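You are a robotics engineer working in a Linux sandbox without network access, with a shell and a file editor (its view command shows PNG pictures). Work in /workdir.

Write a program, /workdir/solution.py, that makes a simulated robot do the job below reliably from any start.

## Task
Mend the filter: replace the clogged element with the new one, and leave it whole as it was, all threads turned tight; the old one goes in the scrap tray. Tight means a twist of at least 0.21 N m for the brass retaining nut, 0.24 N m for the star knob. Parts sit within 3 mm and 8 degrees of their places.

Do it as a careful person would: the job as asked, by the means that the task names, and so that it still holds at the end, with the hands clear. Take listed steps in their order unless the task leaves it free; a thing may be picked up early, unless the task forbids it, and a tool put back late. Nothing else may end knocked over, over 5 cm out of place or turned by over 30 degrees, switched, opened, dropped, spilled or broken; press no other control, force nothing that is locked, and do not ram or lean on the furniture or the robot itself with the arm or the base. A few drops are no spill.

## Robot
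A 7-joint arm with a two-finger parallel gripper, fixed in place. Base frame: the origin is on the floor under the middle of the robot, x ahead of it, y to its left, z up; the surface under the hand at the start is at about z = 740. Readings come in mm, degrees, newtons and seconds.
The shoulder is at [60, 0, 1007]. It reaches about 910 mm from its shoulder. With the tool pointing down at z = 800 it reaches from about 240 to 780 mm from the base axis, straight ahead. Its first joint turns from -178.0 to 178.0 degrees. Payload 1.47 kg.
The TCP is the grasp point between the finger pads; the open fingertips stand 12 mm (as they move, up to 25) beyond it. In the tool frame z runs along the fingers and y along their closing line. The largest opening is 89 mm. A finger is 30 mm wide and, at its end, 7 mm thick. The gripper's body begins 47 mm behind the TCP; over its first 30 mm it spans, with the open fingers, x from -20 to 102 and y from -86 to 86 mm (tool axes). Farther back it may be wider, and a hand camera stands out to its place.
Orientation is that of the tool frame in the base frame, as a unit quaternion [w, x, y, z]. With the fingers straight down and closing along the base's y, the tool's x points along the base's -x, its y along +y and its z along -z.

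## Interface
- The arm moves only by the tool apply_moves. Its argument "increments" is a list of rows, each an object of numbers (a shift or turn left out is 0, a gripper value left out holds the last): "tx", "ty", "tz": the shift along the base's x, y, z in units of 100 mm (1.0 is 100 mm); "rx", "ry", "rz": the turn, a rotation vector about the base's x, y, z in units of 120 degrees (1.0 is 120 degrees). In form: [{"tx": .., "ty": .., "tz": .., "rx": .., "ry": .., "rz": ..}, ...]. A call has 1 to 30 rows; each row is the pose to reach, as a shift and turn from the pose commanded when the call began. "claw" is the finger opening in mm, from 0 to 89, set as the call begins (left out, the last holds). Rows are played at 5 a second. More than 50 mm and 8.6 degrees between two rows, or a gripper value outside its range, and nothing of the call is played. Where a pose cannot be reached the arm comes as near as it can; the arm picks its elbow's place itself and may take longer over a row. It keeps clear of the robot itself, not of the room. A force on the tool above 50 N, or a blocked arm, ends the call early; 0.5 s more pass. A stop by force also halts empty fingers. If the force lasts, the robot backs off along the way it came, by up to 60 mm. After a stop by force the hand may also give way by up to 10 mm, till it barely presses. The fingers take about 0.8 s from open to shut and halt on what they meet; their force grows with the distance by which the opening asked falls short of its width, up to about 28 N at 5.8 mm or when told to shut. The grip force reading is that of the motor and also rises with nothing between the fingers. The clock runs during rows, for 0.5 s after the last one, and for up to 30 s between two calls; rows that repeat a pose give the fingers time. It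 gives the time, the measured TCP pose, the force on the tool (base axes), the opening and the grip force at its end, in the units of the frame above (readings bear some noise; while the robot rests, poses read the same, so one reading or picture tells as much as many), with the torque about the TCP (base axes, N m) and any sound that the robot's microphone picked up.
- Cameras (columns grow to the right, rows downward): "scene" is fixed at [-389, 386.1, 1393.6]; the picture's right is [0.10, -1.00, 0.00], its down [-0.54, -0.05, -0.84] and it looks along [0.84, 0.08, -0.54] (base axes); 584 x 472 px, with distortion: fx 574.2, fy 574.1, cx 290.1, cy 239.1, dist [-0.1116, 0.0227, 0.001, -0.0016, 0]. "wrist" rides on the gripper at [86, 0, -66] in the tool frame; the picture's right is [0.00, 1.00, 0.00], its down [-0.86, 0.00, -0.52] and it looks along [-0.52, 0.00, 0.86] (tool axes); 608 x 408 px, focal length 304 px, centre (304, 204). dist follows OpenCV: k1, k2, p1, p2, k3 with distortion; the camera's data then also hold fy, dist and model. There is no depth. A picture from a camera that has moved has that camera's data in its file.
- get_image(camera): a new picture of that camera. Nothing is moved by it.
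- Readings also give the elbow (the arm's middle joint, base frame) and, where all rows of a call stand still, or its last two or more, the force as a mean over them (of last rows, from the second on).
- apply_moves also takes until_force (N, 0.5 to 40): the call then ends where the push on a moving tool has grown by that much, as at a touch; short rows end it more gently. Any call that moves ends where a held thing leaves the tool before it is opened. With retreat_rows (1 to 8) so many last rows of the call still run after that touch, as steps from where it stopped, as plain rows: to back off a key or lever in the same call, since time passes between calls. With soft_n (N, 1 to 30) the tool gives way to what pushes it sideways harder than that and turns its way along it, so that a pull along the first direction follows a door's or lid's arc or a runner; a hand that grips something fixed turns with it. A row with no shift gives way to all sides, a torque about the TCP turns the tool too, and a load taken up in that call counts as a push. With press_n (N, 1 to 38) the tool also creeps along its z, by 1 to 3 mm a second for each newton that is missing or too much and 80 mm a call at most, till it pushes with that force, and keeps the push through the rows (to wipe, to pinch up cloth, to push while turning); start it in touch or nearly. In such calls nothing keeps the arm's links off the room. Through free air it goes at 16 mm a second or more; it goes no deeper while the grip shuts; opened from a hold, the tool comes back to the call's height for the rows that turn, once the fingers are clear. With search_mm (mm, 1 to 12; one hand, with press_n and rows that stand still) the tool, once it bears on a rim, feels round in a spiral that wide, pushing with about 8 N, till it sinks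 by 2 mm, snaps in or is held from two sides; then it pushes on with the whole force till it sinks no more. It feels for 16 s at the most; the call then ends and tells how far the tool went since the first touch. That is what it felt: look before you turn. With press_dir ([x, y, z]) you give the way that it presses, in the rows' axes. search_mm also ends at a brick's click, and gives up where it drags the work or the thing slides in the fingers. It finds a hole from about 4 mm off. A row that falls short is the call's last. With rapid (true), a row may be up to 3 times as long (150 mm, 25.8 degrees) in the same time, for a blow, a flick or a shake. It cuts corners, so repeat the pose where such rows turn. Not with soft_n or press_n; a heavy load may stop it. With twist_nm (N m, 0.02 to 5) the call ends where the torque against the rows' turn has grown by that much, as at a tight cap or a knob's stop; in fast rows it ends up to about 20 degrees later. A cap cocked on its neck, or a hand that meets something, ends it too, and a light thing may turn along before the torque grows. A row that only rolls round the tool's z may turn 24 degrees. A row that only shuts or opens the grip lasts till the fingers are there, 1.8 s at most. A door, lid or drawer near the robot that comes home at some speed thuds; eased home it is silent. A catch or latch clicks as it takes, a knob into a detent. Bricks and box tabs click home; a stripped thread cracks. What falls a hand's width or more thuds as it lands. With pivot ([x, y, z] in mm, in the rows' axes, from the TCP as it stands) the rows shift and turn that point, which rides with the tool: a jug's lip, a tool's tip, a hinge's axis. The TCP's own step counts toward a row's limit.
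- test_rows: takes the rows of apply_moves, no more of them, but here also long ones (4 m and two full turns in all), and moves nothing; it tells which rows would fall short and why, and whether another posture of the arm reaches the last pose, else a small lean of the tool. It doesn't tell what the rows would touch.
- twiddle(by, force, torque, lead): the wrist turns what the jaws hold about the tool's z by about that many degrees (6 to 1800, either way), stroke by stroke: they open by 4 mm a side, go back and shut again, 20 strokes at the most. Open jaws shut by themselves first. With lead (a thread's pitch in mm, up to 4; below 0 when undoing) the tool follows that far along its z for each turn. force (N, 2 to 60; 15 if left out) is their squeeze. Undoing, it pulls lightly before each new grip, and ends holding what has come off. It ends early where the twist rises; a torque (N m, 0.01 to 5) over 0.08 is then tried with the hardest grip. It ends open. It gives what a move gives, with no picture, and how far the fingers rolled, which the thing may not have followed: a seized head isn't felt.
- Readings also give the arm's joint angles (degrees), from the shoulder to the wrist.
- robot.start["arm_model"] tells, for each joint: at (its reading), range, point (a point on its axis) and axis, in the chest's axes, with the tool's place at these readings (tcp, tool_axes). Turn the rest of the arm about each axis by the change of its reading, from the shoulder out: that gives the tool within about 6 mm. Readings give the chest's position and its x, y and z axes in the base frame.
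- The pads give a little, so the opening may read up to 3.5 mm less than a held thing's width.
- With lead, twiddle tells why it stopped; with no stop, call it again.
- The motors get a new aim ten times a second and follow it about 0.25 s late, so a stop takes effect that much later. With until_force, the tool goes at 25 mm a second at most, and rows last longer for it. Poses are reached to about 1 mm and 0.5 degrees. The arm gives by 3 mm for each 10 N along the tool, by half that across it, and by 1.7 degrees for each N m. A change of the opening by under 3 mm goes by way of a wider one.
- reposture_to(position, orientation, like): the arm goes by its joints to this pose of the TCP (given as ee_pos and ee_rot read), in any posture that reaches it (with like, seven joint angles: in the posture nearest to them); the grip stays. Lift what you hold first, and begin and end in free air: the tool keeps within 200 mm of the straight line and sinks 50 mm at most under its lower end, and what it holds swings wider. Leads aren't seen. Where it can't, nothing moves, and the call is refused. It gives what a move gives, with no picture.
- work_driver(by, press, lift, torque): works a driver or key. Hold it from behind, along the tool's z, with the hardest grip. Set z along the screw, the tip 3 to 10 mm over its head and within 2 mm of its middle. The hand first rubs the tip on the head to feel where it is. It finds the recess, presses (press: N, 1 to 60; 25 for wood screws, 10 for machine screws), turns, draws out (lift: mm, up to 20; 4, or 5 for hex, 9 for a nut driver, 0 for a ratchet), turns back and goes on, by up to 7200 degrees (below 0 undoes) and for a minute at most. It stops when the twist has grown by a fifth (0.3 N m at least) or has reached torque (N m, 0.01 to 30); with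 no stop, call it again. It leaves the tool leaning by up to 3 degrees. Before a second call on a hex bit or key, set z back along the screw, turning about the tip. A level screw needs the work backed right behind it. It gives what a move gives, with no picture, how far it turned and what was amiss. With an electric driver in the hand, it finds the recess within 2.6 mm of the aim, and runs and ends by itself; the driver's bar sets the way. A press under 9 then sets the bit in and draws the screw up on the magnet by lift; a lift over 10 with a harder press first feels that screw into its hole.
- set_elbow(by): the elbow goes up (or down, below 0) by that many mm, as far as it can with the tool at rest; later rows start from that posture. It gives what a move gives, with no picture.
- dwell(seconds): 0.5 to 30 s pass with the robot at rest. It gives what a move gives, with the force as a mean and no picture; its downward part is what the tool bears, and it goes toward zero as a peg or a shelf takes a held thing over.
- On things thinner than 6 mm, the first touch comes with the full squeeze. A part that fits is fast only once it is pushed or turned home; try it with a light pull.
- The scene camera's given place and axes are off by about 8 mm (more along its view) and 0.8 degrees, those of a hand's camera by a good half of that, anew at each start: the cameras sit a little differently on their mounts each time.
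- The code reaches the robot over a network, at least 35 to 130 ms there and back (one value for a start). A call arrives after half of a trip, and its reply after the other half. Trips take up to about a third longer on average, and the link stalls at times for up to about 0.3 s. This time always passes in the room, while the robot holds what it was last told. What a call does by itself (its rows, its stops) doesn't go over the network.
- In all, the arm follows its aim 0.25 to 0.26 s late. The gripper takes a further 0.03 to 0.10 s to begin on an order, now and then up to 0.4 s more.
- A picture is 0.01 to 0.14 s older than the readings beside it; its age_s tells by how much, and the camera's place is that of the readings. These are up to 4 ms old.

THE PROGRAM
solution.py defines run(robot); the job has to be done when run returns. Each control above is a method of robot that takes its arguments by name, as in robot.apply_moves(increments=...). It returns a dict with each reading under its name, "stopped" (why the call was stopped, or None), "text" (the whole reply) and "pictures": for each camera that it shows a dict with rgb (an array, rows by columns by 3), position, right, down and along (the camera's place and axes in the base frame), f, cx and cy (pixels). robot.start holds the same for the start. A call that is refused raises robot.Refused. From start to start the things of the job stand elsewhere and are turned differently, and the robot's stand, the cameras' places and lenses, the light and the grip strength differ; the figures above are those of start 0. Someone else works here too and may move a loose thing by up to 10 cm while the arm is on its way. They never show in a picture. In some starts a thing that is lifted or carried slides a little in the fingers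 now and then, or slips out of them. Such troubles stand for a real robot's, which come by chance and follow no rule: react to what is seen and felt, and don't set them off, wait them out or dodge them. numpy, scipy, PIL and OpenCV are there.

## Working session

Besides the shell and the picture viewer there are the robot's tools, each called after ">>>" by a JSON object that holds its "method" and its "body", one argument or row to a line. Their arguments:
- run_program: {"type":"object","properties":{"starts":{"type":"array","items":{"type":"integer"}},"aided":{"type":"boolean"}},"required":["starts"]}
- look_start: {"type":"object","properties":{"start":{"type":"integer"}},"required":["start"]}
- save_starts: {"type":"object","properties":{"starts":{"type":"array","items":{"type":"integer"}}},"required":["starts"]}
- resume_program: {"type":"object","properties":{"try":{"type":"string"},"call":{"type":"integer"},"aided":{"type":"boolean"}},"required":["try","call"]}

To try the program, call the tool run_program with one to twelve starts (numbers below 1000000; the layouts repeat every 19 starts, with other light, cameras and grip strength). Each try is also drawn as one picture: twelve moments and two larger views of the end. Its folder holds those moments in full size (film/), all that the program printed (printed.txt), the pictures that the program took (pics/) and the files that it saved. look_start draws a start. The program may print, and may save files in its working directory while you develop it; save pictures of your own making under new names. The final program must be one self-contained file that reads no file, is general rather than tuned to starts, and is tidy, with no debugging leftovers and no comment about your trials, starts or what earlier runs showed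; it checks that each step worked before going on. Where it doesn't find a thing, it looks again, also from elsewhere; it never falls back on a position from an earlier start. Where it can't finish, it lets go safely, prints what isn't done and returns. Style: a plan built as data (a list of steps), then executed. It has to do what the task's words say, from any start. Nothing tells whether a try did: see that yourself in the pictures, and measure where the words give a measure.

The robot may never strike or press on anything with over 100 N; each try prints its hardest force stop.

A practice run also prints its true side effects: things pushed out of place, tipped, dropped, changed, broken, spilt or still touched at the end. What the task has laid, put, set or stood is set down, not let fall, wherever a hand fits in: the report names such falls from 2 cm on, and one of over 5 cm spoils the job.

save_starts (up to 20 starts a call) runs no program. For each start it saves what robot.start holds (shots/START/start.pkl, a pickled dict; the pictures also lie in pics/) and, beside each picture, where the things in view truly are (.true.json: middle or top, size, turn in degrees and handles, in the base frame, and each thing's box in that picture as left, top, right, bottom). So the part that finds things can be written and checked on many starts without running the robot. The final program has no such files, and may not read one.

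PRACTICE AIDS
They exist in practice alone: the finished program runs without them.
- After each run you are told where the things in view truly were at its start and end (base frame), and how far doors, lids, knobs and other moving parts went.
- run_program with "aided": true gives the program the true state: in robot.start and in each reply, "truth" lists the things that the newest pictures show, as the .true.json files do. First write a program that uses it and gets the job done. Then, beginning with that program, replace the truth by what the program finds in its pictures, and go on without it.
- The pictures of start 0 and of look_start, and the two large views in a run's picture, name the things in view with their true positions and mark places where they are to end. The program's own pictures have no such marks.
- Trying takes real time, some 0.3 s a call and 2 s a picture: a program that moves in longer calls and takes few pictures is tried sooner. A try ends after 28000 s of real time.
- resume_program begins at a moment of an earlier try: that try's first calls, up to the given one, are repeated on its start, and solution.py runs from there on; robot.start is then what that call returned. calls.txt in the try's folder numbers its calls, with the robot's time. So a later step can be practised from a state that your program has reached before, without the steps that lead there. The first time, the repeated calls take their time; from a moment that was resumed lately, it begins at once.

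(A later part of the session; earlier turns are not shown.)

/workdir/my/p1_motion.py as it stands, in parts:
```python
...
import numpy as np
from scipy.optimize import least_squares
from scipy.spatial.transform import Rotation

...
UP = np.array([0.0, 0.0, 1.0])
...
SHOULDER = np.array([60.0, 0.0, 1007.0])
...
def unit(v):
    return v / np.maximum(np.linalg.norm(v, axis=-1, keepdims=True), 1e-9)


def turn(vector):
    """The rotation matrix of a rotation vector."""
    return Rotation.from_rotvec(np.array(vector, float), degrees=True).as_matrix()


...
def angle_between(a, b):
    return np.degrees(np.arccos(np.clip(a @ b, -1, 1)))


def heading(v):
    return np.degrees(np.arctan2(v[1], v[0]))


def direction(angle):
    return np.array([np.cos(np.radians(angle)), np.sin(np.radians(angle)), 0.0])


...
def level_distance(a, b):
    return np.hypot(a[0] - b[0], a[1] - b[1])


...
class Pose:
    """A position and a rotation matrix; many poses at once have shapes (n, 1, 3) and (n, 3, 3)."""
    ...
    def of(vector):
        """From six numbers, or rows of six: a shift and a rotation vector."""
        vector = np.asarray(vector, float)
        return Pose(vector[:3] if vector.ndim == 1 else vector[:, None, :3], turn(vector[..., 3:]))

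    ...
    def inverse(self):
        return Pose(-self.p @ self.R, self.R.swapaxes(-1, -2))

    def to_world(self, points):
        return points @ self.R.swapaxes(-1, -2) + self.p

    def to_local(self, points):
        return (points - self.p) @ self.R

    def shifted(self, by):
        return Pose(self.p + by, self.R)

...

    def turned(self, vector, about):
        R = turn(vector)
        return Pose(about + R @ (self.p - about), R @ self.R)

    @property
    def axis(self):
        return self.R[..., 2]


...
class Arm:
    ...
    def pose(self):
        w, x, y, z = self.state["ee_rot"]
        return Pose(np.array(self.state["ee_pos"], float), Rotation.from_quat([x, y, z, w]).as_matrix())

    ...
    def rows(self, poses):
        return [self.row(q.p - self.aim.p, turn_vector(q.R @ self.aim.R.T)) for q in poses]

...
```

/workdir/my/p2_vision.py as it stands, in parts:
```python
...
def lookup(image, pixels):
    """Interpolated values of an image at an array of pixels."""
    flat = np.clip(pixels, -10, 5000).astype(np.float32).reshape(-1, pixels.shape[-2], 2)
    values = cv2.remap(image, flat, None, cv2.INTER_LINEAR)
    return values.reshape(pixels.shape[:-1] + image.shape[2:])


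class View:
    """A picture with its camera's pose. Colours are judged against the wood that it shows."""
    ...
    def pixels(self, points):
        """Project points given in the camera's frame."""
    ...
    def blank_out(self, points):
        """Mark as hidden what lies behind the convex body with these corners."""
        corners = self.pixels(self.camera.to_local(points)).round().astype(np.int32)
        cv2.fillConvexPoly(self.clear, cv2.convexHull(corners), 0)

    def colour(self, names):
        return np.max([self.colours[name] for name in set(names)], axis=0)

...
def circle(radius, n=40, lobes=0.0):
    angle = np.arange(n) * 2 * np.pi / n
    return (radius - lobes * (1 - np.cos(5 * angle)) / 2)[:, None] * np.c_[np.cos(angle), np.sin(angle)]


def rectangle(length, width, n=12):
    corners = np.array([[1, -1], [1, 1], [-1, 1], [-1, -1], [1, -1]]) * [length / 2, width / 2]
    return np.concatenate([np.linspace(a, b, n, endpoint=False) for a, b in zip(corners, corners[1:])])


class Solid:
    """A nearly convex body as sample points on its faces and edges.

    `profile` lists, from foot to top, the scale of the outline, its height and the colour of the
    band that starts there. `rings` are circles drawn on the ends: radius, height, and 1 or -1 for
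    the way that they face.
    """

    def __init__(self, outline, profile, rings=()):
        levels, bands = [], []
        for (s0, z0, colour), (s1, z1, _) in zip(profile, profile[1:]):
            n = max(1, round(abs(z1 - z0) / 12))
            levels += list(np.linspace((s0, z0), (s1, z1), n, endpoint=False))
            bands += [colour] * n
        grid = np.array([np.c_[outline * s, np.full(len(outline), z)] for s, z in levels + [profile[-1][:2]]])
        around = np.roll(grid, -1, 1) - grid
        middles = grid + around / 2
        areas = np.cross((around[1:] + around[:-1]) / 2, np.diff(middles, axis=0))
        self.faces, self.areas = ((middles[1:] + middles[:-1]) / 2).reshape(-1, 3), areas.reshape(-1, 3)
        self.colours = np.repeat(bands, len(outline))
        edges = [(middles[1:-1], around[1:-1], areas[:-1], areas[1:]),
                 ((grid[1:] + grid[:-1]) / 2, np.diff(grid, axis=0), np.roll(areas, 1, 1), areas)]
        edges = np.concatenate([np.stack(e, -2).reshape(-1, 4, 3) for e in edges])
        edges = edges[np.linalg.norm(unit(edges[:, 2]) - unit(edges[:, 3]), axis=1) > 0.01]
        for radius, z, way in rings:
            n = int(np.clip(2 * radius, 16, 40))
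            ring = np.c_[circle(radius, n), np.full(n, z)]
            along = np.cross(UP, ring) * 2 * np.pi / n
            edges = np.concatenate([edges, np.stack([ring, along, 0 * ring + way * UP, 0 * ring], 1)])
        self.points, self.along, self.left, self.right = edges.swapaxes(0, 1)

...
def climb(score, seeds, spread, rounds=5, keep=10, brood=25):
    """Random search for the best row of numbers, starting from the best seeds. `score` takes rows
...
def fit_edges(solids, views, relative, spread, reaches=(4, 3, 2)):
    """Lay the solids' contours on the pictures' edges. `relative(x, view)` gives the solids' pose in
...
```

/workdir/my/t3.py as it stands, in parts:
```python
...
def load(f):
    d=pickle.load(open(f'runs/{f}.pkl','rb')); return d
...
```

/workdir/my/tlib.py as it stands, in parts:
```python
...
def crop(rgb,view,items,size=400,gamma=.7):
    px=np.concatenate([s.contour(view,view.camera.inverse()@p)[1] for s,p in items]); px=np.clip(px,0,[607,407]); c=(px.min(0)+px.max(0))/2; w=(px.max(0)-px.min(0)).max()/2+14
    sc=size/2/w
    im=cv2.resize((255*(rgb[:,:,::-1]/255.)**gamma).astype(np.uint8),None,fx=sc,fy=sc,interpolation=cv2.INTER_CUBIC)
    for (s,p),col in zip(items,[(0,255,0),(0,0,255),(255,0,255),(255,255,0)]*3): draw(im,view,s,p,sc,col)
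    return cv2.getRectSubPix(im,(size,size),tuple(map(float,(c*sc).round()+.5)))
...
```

View /workdir/my/v.png

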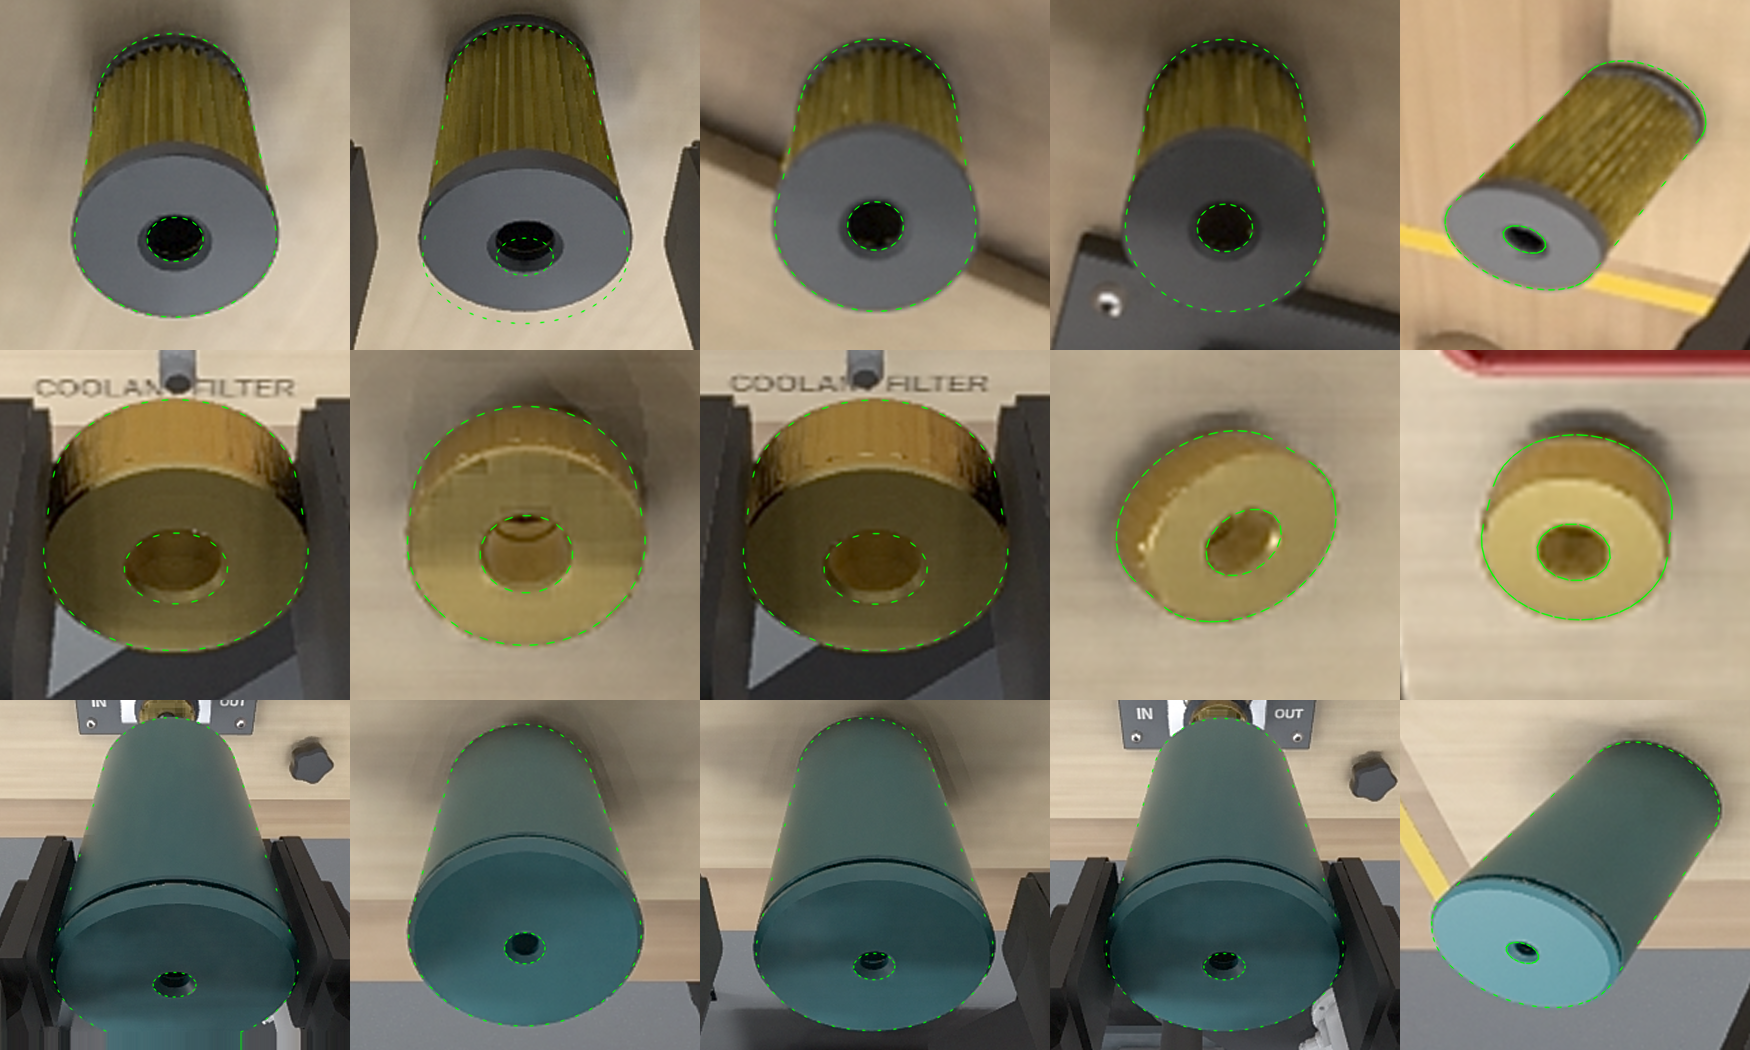

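View /workdir/my/v1.png

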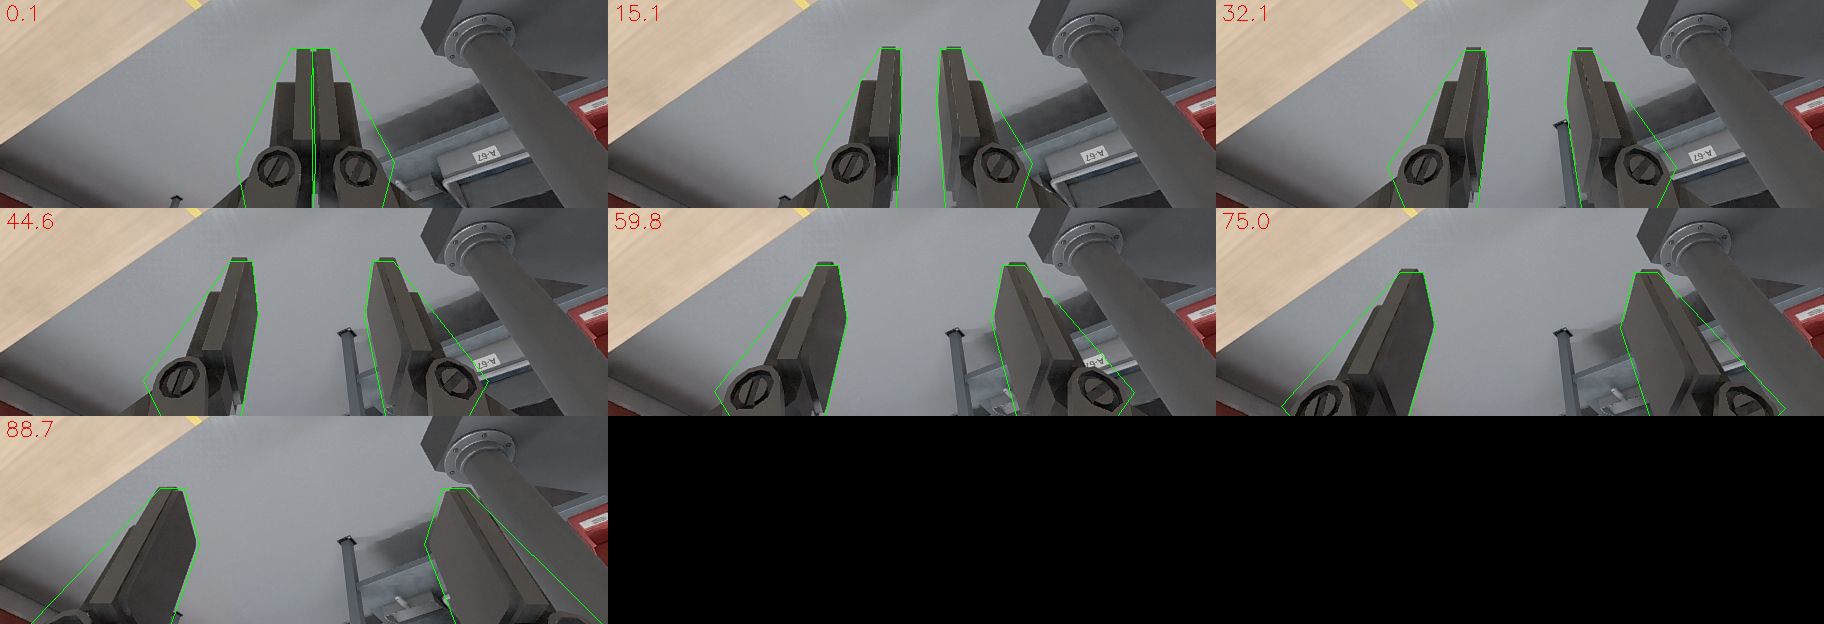

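```bash
cd /workdir; python3 - <<'E'
s=open('my/p2_vision.py').read()
s=s.replace("(1 - np.cos(5 * angle))","(1 + np.cos(5 * angle))")
s=s.replace('''band that starts there. `rings` are circles drawn on the ends: radius, height, and 1 or -1 for
    the way that they face.''','''band that starts there. `rings` are further visible circles: radius, height, and the way that
    they face (1 up, -1 down, 0 outward).''')
s=s.replace('''            edges = np.concatenate([edges, np.stack([ring, along, 0 * ring + way * UP, 0 * ring], 1)])''','''            normal = np.tile(way * UP, (n, 1)) if way else ring * [1, 1, 0]
            edges = np.concatenate([edges, np.stack([ring, along, normal, 0 * ring], 1)])''')
open('my/p2_vision.py','w').write(s)
s=open('my/p1_motion.py').read()
s=s.replace("from scipy.optimize import least_squares\n","")
s=s.replace('''    def turned(self, vector, about):
        R = turn(vector)
        return Pose(about + R @ (self.p - about), R @ self.R)
''','''    def backed(self, by):
        return self.shifted(-by * self.axis)
''')
open('my/p1_motion.py','w').write(s)
E
cat > my/p3_world.py <<'E'


# ---------------------------------------------------------------------------------------------
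# The things of the job. Heights count from the kit board's top.
# ---------------------------------------------------------------------------------------------

TABLE = -18
ROD_TIP = 142
PLATE = Solid(rectangle(150, 110), [(0.7, 0, "grey"), (1, 0, "grey"), (1, 9.5, "grey"), (0.7, 9.5, None)])
HOUSING = Solid(circle(28.7), [(0.9, 32, "teal"), (1, 32, "teal"), (1, 120.2, "teal"), (0.95, 122, "teal"),
                               (0.6, 122, None)])


@dataclass(eq=False)
class Thing:
    """Something loose. Its pose is that of the middle of its foot, with z along its axis."""
    name: str
    solid: Solid
    hull: tuple                 # (radius, height) of the rims that it can rest on
    tilts: tuple = (0,)         # of its axis when it rests
    period: float = 0           # the turn about its axis after which it looks the same; 0 if round
    pose: Pose = None

    @property
    def radius(self):
        return max(r for r, _ in self.hull)

    @property
    def height(self):
        return max(z for _, z in self.hull)

    @property
    def middle(self):
        return UP * self.height / 2

    @property
    def centre(self):
        return self.pose.to_world(self.middle)

    @property
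    def tilt(self):
        return angle_between(self.pose.axis, UP)

    def stature(self, tilt):
        """How high its centre is over the surface when it rests at this tilt."""
        sin, cos = abs(np.sin(np.radians(tilt))), np.cos(np.radians(tilt))
        return max(r * sin + (self.height / 2 - z) * cos for r, z in self.hull)


@dataclass(eq=False)
class Part(Thing):
    """A part of the filter. All of them go over its centre rod."""
    width: float = 0            # between the jaws
    pinch: float = 0            # where on its axis the pads bear
    seat: float = 0             # height of its foot when fitted
    pitch: float = 0            # of its thread
    tight: float = 0            # the least twist, N m
    reversible: bool = False

    @property
    def thread_start(self):
        return self.seat + 6 * self.pitch


def element(name, paper):
    solid = Solid(circle(19.8), [(0.35, 0, "grey"), (1, 0, "grey"), (1, 3.5, paper), (0.98, 4, paper),
                                 (0.98, 52, paper), (1, 52.5, "grey"), (1, 56, "grey"), (0.35, 56, None)],
                  [(5.4, 55, 1), (5.4, 1, -1), (19.8, 52.5, 0), (19.8, 3.5, 0)])
    return Part(name, solid, ((20, 0), (20, 56)), (0, 90), width=39.5, pinch=49, seat=38, reversible=True)


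def make_parts():
    knob = Solid(circle(18.6, lobes=3.4), [(0.5, 9, "grey"), (1, 9, "dark"), (1, 20.3, "grey"), (0.87, 23, "grey"),
                                           (0, 23, None)], [(8, 0, -1), (3.5, 0, -1)])
    cover = Solid(circle(28.7), [(0.9, 0, "teal"), (1, 0, "teal"), (1, 88.2, "teal"), (0.95, 90, "teal"),
                                 (0.17, 90, None)], [(4.9, 90, 1), (26, 0, -1)])
    nut = Solid(circle(16), [(0.38, 4.7, "yellow"), (1, 4.7, "yellow"), (1, 15.5, "yellow"), (0.95, 17, "yellow"),
                             (0.38, 17, None)], [(6.1, 17, 1), (10, 0, -1), (6.1, 0, -1)])
    return {
        "knob": Part("star knob", knob, ((8, 0), (16, 9), (16, 23)), (0, 48, 90, 180), 72,
                     width=34.3, pinch=14, seat=122, pitch=1.0, tight=0.24),
        "cover": Part("cover", cover, ((29, 0), (29, 90)), (0, 90, 180), width=58, pinch=66, seat=32),
        "nut": Part("retaining nut", nut, ((10, 0), (16, 4.5), (16, 17)), (0, 90, 180),
                    width=31, pinch=14.5, seat=94, pitch=1.5, tight=0.21),
        "old": element("clogged element", "dark"),
        "new": element("new element", "yellow"),
    }


class Block:
    """An obstacle: a rectangle with rounded corners, drawn out along its pose's z. Distances to it
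    count `leeway` times, so that the fingers may come close to the surface they work on."""

    def __init__(self, pose, size, height, radius=0.0, leeway=1.0, bears=True):
        self.pose, self.height, self.radius, self.leeway, self.bears = pose, height, radius, leeway, bears
        self.half = np.array(size) / 2

    def level_gap(self, points):
        side = abs(self.pose.to_local(points)[..., :2]) - self.half
        return np.linalg.norm(np.maximum(side, 0), axis=-1) + np.minimum(side.max(-1), 0) - self.radius

    def gap(self, points):
        level = self.level_gap(points)
        upward = abs((points - self.pose.p) @ self.pose.axis - self.height / 2) - self.height / 2
        return np.where((level > 0) & (upward > 0), np.hypot(level, upward), np.maximum(level, upward))


class Bench:
    """The work place as last seen. Its frame lies on the kit board under the filter's rod, with x
    along the board and y away from the robot."""

    def __init__(self, frame, parts):
        self.frame, self.parts = frame, parts
        tray = Solid(rectangle(119, 119), [(0, 0, "red"), (1, 0, "red"), (1, 30, "red"), (0.6, 30, "red"),
                                           (0, 30, None)])
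        sheet = Solid(rectangle(328, 420, 20), [(0, 0, "paper"), (1, 0, "paper"), (1, 1, "paper")]
                      + [(s, 1, "paper") for s in (0.9, 0.8, 0.6, 0)])
        self.tray = Thing("scrap tray", tray, ((60, 0), (60, 30)), period=90)
        self.leaflet = Thing("leaflet", sheet, ((164, 0), (164, 1)), (54,))
        self.table = Block(self.at(0, 0, TABLE - 50), (4000, 4000), 50, leeway=6)
        self.board = Block(self.at(0, 20, TABLE), (540, 300), -TABLE, leeway=6)
        self.rod = Block(frame, (0, 0), ROD_TIP, radius=8, bears=False)
        self.fixed = [
            self.table, self.board, self.rod,
            Block(frame, (150, 110), 10, leeway=4),
            Block(frame, (70, 70), 32, leeway=2),
            Block(frame, (130, 14), 29, leeway=2, bears=False),
            Block(self.at(-650, 100, TABLE), (600, 500), 28, bears=False),
            Block(self.at(-730, 100, TABLE), (600, 500), 120, bears=False),
        ]

    def at(self, x, y, z):
        return self.frame @ Pose.of([x, y, z, 0, 0, 0])

    def height_of(self, p):
        return p[2] - self.frame.p[2]

    def on_rod(self, part):
        return part.pose is not None and level_distance(part.centre, self.frame.p) < 6

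    def in_tray(self, part):
        return abs(self.tray.pose.to_local(part.centre)[:2]).max() < 50

    def obstacles(self, but=None):
        blocks = list(self.fixed)
        for part in self.parts:
            if part is not but and part.pose is not None:
                blocks.append(Block(part.pose, (0, 0), part.height, part.radius, bears=self.on_rod(part)))
        if self.tray is not but and self.tray.pose is not None:
            blocks.append(Block(self.tray.pose, (120, 120), 4, leeway=6))
            for side in range(4):
                wall = self.tray.pose @ Pose.of([*58 * direction(90 * side), 0, 0, 90 * side])
                blocks.append(Block(wall, (4, 120), 30, leeway=2, bears=False))
        if self.leaflet is not but and self.leaflet.pose is not None:
            blocks.append(Block(self.leaflet.pose.backed(200), (328, 420), 200, bears=False))
        return blocks

    def floor(self, points, but=None):
        """The height of the surface under the points."""
        return np.max([np.where(b.level_gap(points) < 0, b.pose.p[2] + b.height, 0)
                       for b in self.obstacles(but) if b.bears], axis=0)

    def clearance(self, points, radii=0.0, but=None):
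        return min(((b.gap(points) - radii) * b.leeway).min() for b in self.obstacles(but))

    def resting(self, thing, rows, tilt):
        """The poses of a thing at rest, from rows of x, y and heading."""
        centres = np.c_[rows[:, :2], np.zeros(len(rows))]
        centres[:, 2] = self.floor(centres, thing) + thing.stature(tilt)
        R = turn(UP * rows[:, 2:]) @ turn([0, tilt, 0])
        return Pose((centres - R @ thing.middle)[:, None], R)

    def grid(self, xs, ys):
        return self.frame.to_world(np.array([(x, y, 0.0) for x in xs for y in ys]))

    def free_spots(self, part):
        """Places on the board, best first: roomy, near the filter and in easy reach."""
        spots = self.grid(range(-225, 226, 25), range(-90, 131, 22))
        reach = np.linalg.norm((spots - SHOULDER)[:, :2], axis=1)
        cost = 0.2 * np.linalg.norm(spots - self.frame.p, axis=1) + np.maximum(abs(reach - 480) - 110, 0)
        for block in self.obstacles(part)[2:]:
            room = block.gap(spots + UP * 8) - part.radius
            wanted = 35 + max(part.height, min(block.height, 90)) / np.sqrt(block.leeway)
            cost += np.where(room < 15, np.inf, np.maximum(wanted - room, 0) ** 2 / 50)
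        return [spots[i] for i in np.argsort(cost) if np.isfinite(cost[i])]

    # -- Finding things in pictures

    def agreement(self, thing, poses, views, slack):
        """How well the views that have a line of sight show the thing at each of the poses."""
        centres = poses.to_world(thing.middle[None])
        blocks = [b for b in self.obstacles(thing) if b.height > 30 and b is not self.rod]
        total, weight = 0.0, 0.0
        for view in views:
            sight = centres + unit(view.camera.p - centres) * np.arange(0, 200, 20)[:, None]
            free = np.min([b.gap(sight).min(1) for b in blocks], axis=0) > 0
            match, share = thing.solid.match(view, poses, slack)
            total, weight = total + match * share * free, weight + share * free
        return total / np.maximum(weight, 0.15 if thing is self.leaflet else 0.7)

    def search(self, thing, views, spots, spacing):
        """The likeliest resting pose of a thing near any of the spots, and how well it agrees."""
        best = None, 0.0
        for tilt in thing.tilts:
            period = 360 if tilt % 180 else thing.period
            centres = self.resting(thing, spots, tilt).to_world(thing.middle[None])
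            around = centres + np.c_[circle(0.6 * thing.radius, 6), np.zeros(6)]
            tint = np.max([(lookup(v.colour(thing.solid.colours) * v.clear, v.pixels(v.camera.to_local(around)))
                            ).mean(1) for v in views], axis=0)
            headings = np.arange(0, period, 24 if period == 360 else period / 5) if period else [0]
            seeds = [(x, y, h) for x, y, _ in spots[tint > 0.45] for h in headings]
            if not seeds:
                continue
            row, score = climb(
                lambda rows, coarse: self.agreement(thing, self.resting(thing, rows, tilt), views, spacing * coarse),
                seeds, (spacing / 2, spacing / 2, 8 if period else 0))
            score *= 0.93 if tilt else 1
            if score > best[1]:
                best = self.resting(thing, row[None], tilt)[0], score
        return best

    def refine(self, thing, pose, views):
        """Fit a thing that rests close to this pose to the pictures' edges."""
        def moved(x):
            centre = pose.to_world(thing.middle)
            return Pose.of([*(centre + x[:3]), 0, 0, x[3]]) @ pose.shifted(-centre)
        x, _ = fit_edges([thing.solid], views, lambda x, view: view.camera.inverse() @ moved(x), (2, 2, 0.4, 3))
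        return moved(x)
E
cat > my/t4.py <<'E'
exec(open('my/tlib.py').read()); exec(open('my/p3_world.py').read())
CAL=pickle.load(open('my/cal.pkl','rb'))
def fingers(g):
    tip=26-13*(g/89)**2.2
    return [np.array([[x,sgn*(g/2+y),z] for x in(-15.5,15.5) for y,z in((-.5,tip),(8,tip),(-.5,tip-60),(26,tip-60))]) for sgn in(-1,1)]
def view(f):
    d=pickle.load(open(f'runs/{f}.pkl','rb')); s=int(f.split('/')[0].split('start')[1]); T=Pose(d['p'],d['R']); v=View(d,T@Pose(*CAL[s][2:]),T)
    for q in fingers(d['gap']): v.blank_out(T.to_world(q))
    v.d=d; return v
L=[]
for s in [1,2,3,4,5,7,8,9,10,14,16,18]:
    P=make_parts(); B=Bench(Pose(*CAL[s][:2]),list(P.values()))
    for n in('knob','cover'): P[n].pose=B.at(0,0,P[n].seat)
    V=[view(f'012_start{s}/{n}') for n in('c0','e0','e1')]; T=V[2].d['truth']
    out=[s]
    for th,name,views,spots,sp in [(B.leaflet,'filter leaflet',V[:2],B.grid(range(-200,201,25),range(250,450,15)),15),(B.tray,'scrap tray',V[:1],B.grid(range(-330,350,16),range(-160,340,16)),16),(P['new'],'element',V[:2],B.grid(range(-330,350,8),range(-160,340,8)),8),(P['new'],'element',V[2:],B.grid(range(-330,350,8),range(-160,340,8)),8)]:
        t=time.time(); pose,sc=B.search(th,views,spots,sp)
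        if pose is None: out.append(f'{name}: none'); continue
        th.pose=B.refine(th,pose,views); tt=T.get(name)
        out.append(f"{name[:7]} {sc:.2f} {(th.centre-tt['centre']).round(1) if tt else None} t{th.tilt:.0f} {time.time()-t:.1f}s |")
    print(*out)
    for n in('knob','nut','old','cover'):
        keep=P[n].pose
        print('   false',n,round(B.search(P[n],V[:1],B.grid(range(-330,350,8),range(-160,340,8)),8)[1],2),round(B.search(P[n],V[2:],B.grid(range(-330,350,8),range(-160,340,8)),8)[1],2),end='')
    print()
    L.append(crop(V[2].d['rgb'],V[2],[(P['new'].solid,P['new'].pose)],300))
sheet(L,6)
E
python3 my/t4.py
```

```text
1 filter leaflet: none scrap t 0.87 [ 0.1 -2.3 -0.3] t0 0.2s | element 0.53 [-0.1  0.9  0.4] t0 4.6s | element 0.64 [ 0.1  0.5 -0.1] t0 1.0s |
   false knob 0.8 0.46   false nut 0.22 0.52   false old 0.44 0.38   false cover 0.16 0.08
2 filter  0.66 [-0.7  1.9  0. ] t54 0.4s | scrap t 0.69 [ 2.8 -1.5 -0.1] t0 0.1s | element 0.65 [0.2 0.7 0.1] t90 3.1s | element 0.70 [ 0.4 -0.  -0.2] t90 0.6s |
   false knob 0.78 0.58   false nut 0.19 0.24   false old 0.29 0.09   false cover 0.14 0.02
3 filter  0.25 [-13.3  68.3  -0.1] t54 0.3s | scrap t 0.85 [ 0.8 -1.7 -0.3] t0 0.1s | element 0.41 [0.  0.4 0.2] t0 3.1s | element 0.63 [0.6 0.4 0.3] t0 1.1s |
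   false knob 0.79 0.33   false nut 0.17 0.15   false old 0.27 0.09   false cover 0.13 0.0
4 filter leaflet: none scrap t 0.67 [ 0.8 -3.4 -0.1] t0 0.1s | element 0.43 [0.1 0.6 0. ] t0 3.3s | element 0.58 [0.8 0.4 0.1] t0 0.9s |
   false knob 0.77 0.5   false nut 0.19 0.2   false old 0.28 0.28   false cover 0.13 0.35
5 filter  0.35 [-49.1 107.4  -0. ] t54 0.3s | scrap t 0.65 [ 0.4 -3.1 -0.2] t0 0.1s | element 0.33 [ -49.4 -110.5    9.9] t0 5.0s | element 0.08 [-196.6  123.9  -18. ] t0 1.0s |
   false knob 0.83 0.0   false nut 0.14 0.22   false old 0.41 0.1   false cover 0.12 0.0
7 filter  0.43 [-82.2  72.6  -0. ] t54 0.4s | scrap t 0.76 [ 2.3 -2.  -0.2] t0 0.2s | element 0.24 [  37.1 -220.7  145.1] t0 4.6s | element: none
   false knob 0.45 0.0   false nut 0.14 0.0   false old 0.31 0.0   false cover 0.07 0.0
8 filter leaflet: none scrap t 0.82 [ 3.  -1.8 -0.2] t0 0.1s | element 0.51 [-0.6  0.1  0.1] t0 4.8s | element 0.58 [0.1 0.9 0. ] t0 1.0s |
   false knob 0.76 0.51   false nut 0.19 0.26   false old 0.4 0.37   false cover 0.34 0.29
9 filter leaflet: none scrap t 0.88 [ 2.1 -0.9 -0.3] t0 0.1s | element 0.49 [-0.1  1.   0.2] t0 3.9s | element 0.51 [-0.1 -0.2  0.1] t0 0.5s |
   false knob 0.77 0.18   false nut 0.2 0.3   false old 0.28 0.1   false cover 0.12 0.03
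10 filter  0.40 [-101.6  117.7   -0. ] t54 0.4s | scrap t 0.73 [ 1.8 -2.2 -0. ] t0 0.1s | element 0.39 [ -96.8 -253.2   37. ] t0 4.0s | element: none
   false knob 0.84 0.0   false nut 0.23 0.0   false old 0.43 0.0   false cover 0.17 0.0
14 filter  0.40 [-46.2  75.3   0. ] t54 0.5s | scrap t 0.87 [ 3.  -0.9 -0.2] t0 0.2s | element 0.37 [ -60.6 -111.4   10.1] t0 5.2s | element 0.04 [-210.8   71.9  -26. ] t90 1.1s |
   false knob 0.85 0.0   false nut 0.21 0.08   false old 0.39 0.0   false cover 0.13 0.0
16 filter  0.49 [-26.2 107.3  -0. ] t54 0.6s | scrap t 0.87 [ 1.1 -2.1 -0.3] t0 0.2s | element 0.26 [-164.6  -22.4   10. ] t0 4.0s | element 0.06 [-107.3 -410.3  -26. ] t90 1.4s |
   false knob 0.8 0.11   false nut 0.13 0.19   false old 0.36 0.26   false cover 0.13 0.35
18 filter  0.43 [-82.7  98.7  -0.1] t54 0.4s | scrap t 0.81 [ 2.7 -1.7 -0.2] t0 0.2s | element 0.28 [ -64.1 -116.4   10. ] t0 5.2s | element: none
   false knob 0.75 0.0   false nut 0.14 0.16   false old 0.3 0.0   false cover 0.11 0.0
```

View /workdir/my/v.png

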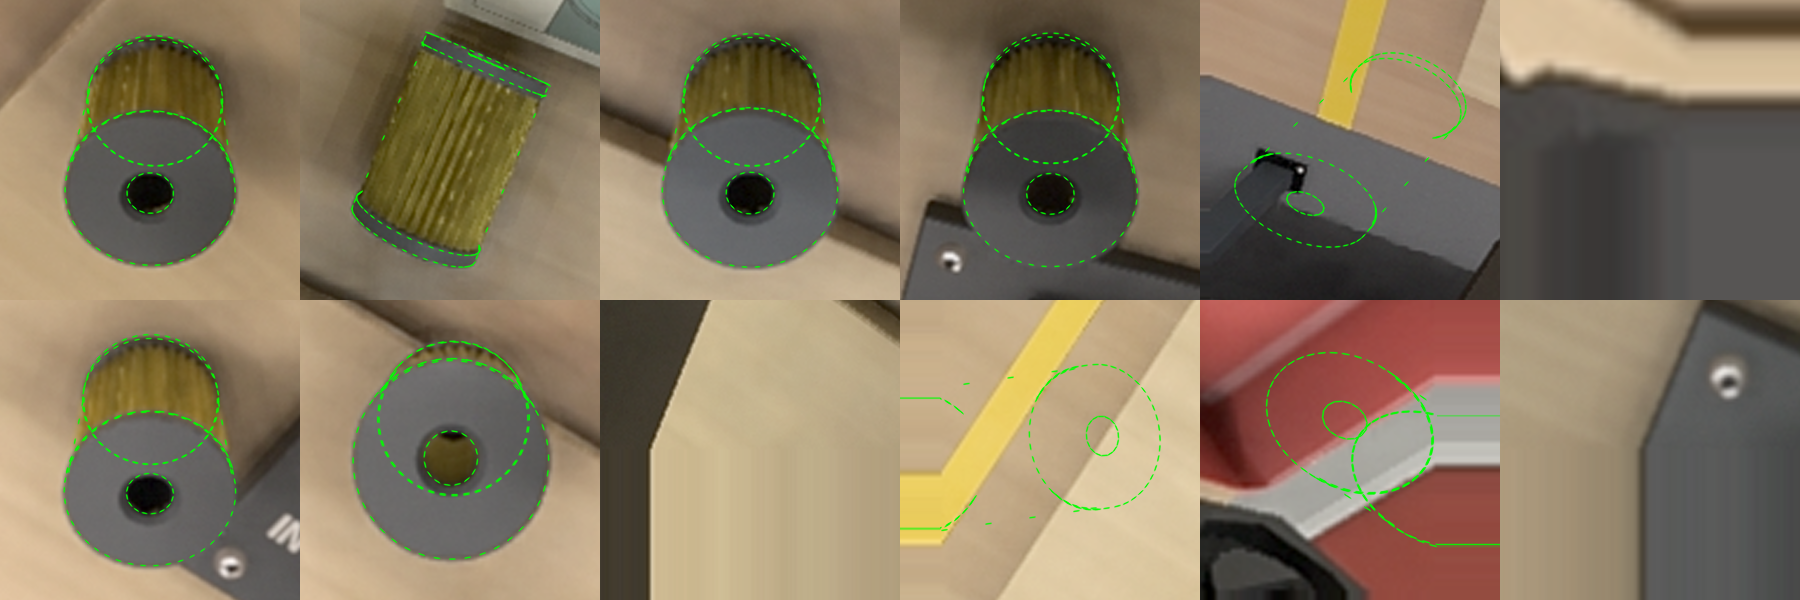

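```bash
cd /workdir; python3 - <<'E'
s=open('my/p3_world.py').read()
s=s.replace('''    solid = Solid(circle(19.8), [(0.35, 0, "grey"), (1, 0, "grey"), (1, 3.5, paper), (0.98, 4, paper),
                                 (0.98, 52, paper), (1, 52.5, "grey"), (1, 56, "grey"), (0.35, 56, None)],
                  [(5.4, 55, 1), (5.4, 1, -1), (19.8, 52.5, 0), (19.8, 3.5, 0)])''','''    solid = Solid(circle(19.7), [(0.35, 0, "grey"), (1, 0, "grey"), (1, 3.5, paper), (1, 52.5, "grey"),
                                 (1, 56, "grey"), (0.35, 56, None)],
                  [(5.4, 54.5, 1), (5.4, 1.5, -1), (19.7, 52.5, 0), (19.7, 3.5, 0)])''')
a=s.index('        sheet = Solid('); b=s.index('        self.tray = Thing')
s=s[:a]+s[b:]
s=s.replace('''        self.leaflet = Thing("leaflet", sheet, ((164, 0), (164, 1)), (54,))\n''','')
s=s.replace('''        if self.leaflet is not but and self.leaflet.pose is not None:
            blocks.append(Block(self.leaflet.pose.backed(200), (328, 420), 200, bears=False))
''','')
s=s.replace("np.maximum(weight, 0.15 if thing is self.leaflet else 0.7)","np.maximum(weight, 0.7) * room")
s=s.replace('''        total, weight = 0.0, 0.0
''','''        room = np.min([b.gap(centres)[:, 0] for b in self.obstacles(thing) if b is not self.rod], axis=0) > 6
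        total, weight = 0.0, 0.0
''')
s=s.replace('''    def agreement(''','''    def mark_leaflet(self, views):
        """Add the leaflet to the obstacles. It leans back from the line where paper meets wood."""
        def lines(rows):
            return Pose.of(np.c_[rows[:, :2], np.tile([self.frame.p[2] + TABLE, 0, 0], (len(rows), 1)), rows[:, 2]])

        def score(rows, coarse):
            def seen(view, colour, behind):
                points = lines(rows).to_world(np.array([(x, behind, 0) for x in range(-205, 206, 10)]))
                return lookup(view.colours[colour] * view.clear, view.pixels(view.camera.to_local(points)))
            d = 3 + 12 * coarse
            return np.max([seen(v, "paper", d) * seen(v, "wood", -d) - seen(v, "wood", d) / 2 for v in views],
                          axis=0).mean(1)

        along = heading(self.frame.R[:, 0])
        seeds = [(x, y, along + h) for x, y, _ in self.grid(range(-200, 201, 50), range(150, 400, 12))
                 for h in range(-30, 31, 5)]
        row, value = climb(score, seeds, (25, 25, 3), brood=60)
        if value > 0.15:
            sheet = lines(row[None])[0] @ Pose.of([0, 0, 0, 54, 0, 0]) @ Pose.of([0, 165, -200, 0, 0, 0])
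            self.fixed.append(Block(sheet, (430, 330), 200, bears=False))

    def agreement(''')
open('my/p3_world.py','w').write(s)
t=open('my/t4.py').read()
t=t.replace("(B.leaflet,'filter leaflet',V[:2],B.grid(range(-200,201,25),range(250,450,15)),15),","")
t=t.replace("    out=[s]\n","""    out=[s]; n0=len(B.fixed); B.mark_leaflet(V[:2]); lt=T.get('filter leaflet')
    if len(B.fixed)>n0 and lt: q=B.fixed[-1].pose; out.append(f"leaf {((q.to_world(UP*200)-lt['centre'])@turn(UP*lt['yaw'])).round()} {heading(q.R[:,0])-lt['yaw']:.0f} |")
    else: out.append(f'leaf {len(B.fixed)-n0} |')
""")
open('my/t4.py','w').write(t)
E
python3 my/t4.py
```

```text
1 leaf [-0.  4.  0.] -0 | scrap t 0.87 [ 0.1 -2.3 -0.3] t0 0.2s | element 0.69 [-0.2  0.6  0.2] t0 3.6s | element 0.72 [-0.3  0.2 -0.2] t0 0.8s |
   false knob 0.8 0.46   false nut 0.22 0.52   false old 0.31 0.38   false cover 0.12 0.08
2 leaf [4. 2. 0.] 1 | scrap t 0.69 [ 2.8 -1.5 -0.1] t0 0.1s | element 0.66 [0.3 0.7 0. ] t90 3.5s | element 0.70 [ 0.4 -0.1 -0.2] t90 0.7s |
   false knob 0.78 0.58   false nut 0.19 0.15   false old 0.32 0.07   false cover 0.14 0.02
3 leaf [-0.  3.  0.] -0 | scrap t 0.85 [ 0.8 -1.7 -0.3] t0 0.2s | element 0.60 [-0.5  0.2  0.2] t0 3.5s | element 0.72 [-0.2  0.  -0.1] t0 1.4s |
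   false knob 0.79 0.52   false nut 0.17 0.27   false old 0.3 0.33   false cover 0.13 0.0
4 leaf [-6.  4.  0.] 0 | scrap t 0.67 [ 0.8 -3.4 -0.1] t0 0.2s | element 0.62 [0.  0.6 0.1] t0 4.5s | element 0.62 [-0.2  0.1 -0.1] t0 1.2s |
   false knob 0.77 0.51   false nut 0.19 0.06   false old 0.3 0.26   false cover 0.13 0.35
5 leaf [6. 3. 0.] 0 | scrap t 0.80 [ 0.4 -2.7 -0.2] t0 0.2s | element 0.70 [0.2 0.4 0. ] t0 5.1s | element 0.77 [-0.  -0.2 -0.3] t0 1.1s |
   false knob 0.83 0.47   false nut 0.19 0.22   false old 0.29 0.33   false cover 0.12 0.0
7 leaf [6. 3. 0.] 1 | scrap t 0.76 [ 2.3 -2.  -0.2] t0 0.2s | element 0.66 [ 0.1 -0.1  0.2] t0 4.7s | element 0.67 [ 0.4 -0.6  0.1] t0 1.0s |
   false knob 0.81 0.12   false nut 0.2 0.31   false old 0.35 0.08   false cover 0.11 0.03
8 leaf [4. 3. 0.] 1 | scrap t 0.82 [ 3.  -1.8 -0.2] t0 0.2s | element 0.71 [-0.4 -0.   0.1] t0 5.4s | element 0.63 [-0.1 -0.1 -0.3] t0 1.1s |
   false knob 0.76 0.5   false nut 0.19 0.14   false old 0.33 0.37   false cover 0.13 0.29
9 leaf [4. 3. 0.] 0 | scrap t 0.88 [ 2.1 -0.9 -0.3] t0 0.2s | element 0.66 [-0.   0.4  0.2] t0 4.0s | element 0.65 [-0.2 -0.5  0.1] t0 0.7s |
   false knob 0.77 0.13   false nut 0.2 0.3   false old 0.31 0.07   false cover 0.12 0.03
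10 leaf [-7.  5.  0.] 0 | scrap t 0.73 [ 1.8 -2.2 -0. ] t0 0.2s | element 0.73 [ 0.3 -0.5  0.9] t90 4.0s | element 0.69 [-0.  -0.5  0.8] t90 0.8s |
   false knob 0.85 0.17   false nut 0.23 0.19   false old 0.36 0.1   false cover 0.12 0.03
14 leaf [4. 1. 0.] 0 | scrap t 0.87 [ 3.  -0.9 -0.2] t0 0.2s | element 0.70 [0.2 0.5 0.2] t0 5.0s | element 0.63 [ 0.3 -0.3  0.2] t0 1.1s |
   false knob 0.85 0.37   false nut 0.21 0.18   false old 0.37 0.1   false cover 0.13 0.01
16 leaf [3. 4. 0.] -0 | scrap t 0.87 [ 1.3 -2.2 -0.3] t0 0.2s | element 0.72 [0.2 0.4 0. ] t0 3.5s | element 0.70 [ 0.2  0.4 -0.2] t0 1.2s |
   false knob 0.8 0.52   false nut 0.21 0.19   false old 0.33 0.33   false cover 0.13 0.51
18 leaf [8. 4. 0.] 0 | scrap t 0.81 [ 2.7 -1.7 -0.2] t0 0.2s | element 0.63 [-0.1  0.1  0. ] t0 4.5s | element 0.63 [-0.5 -0.8 -0. ] t0 1.0s |
   false knob 0.75 0.41   false nut 0.18 0.16   false old 0.32 0.21   false cover 0.11 0.01
```

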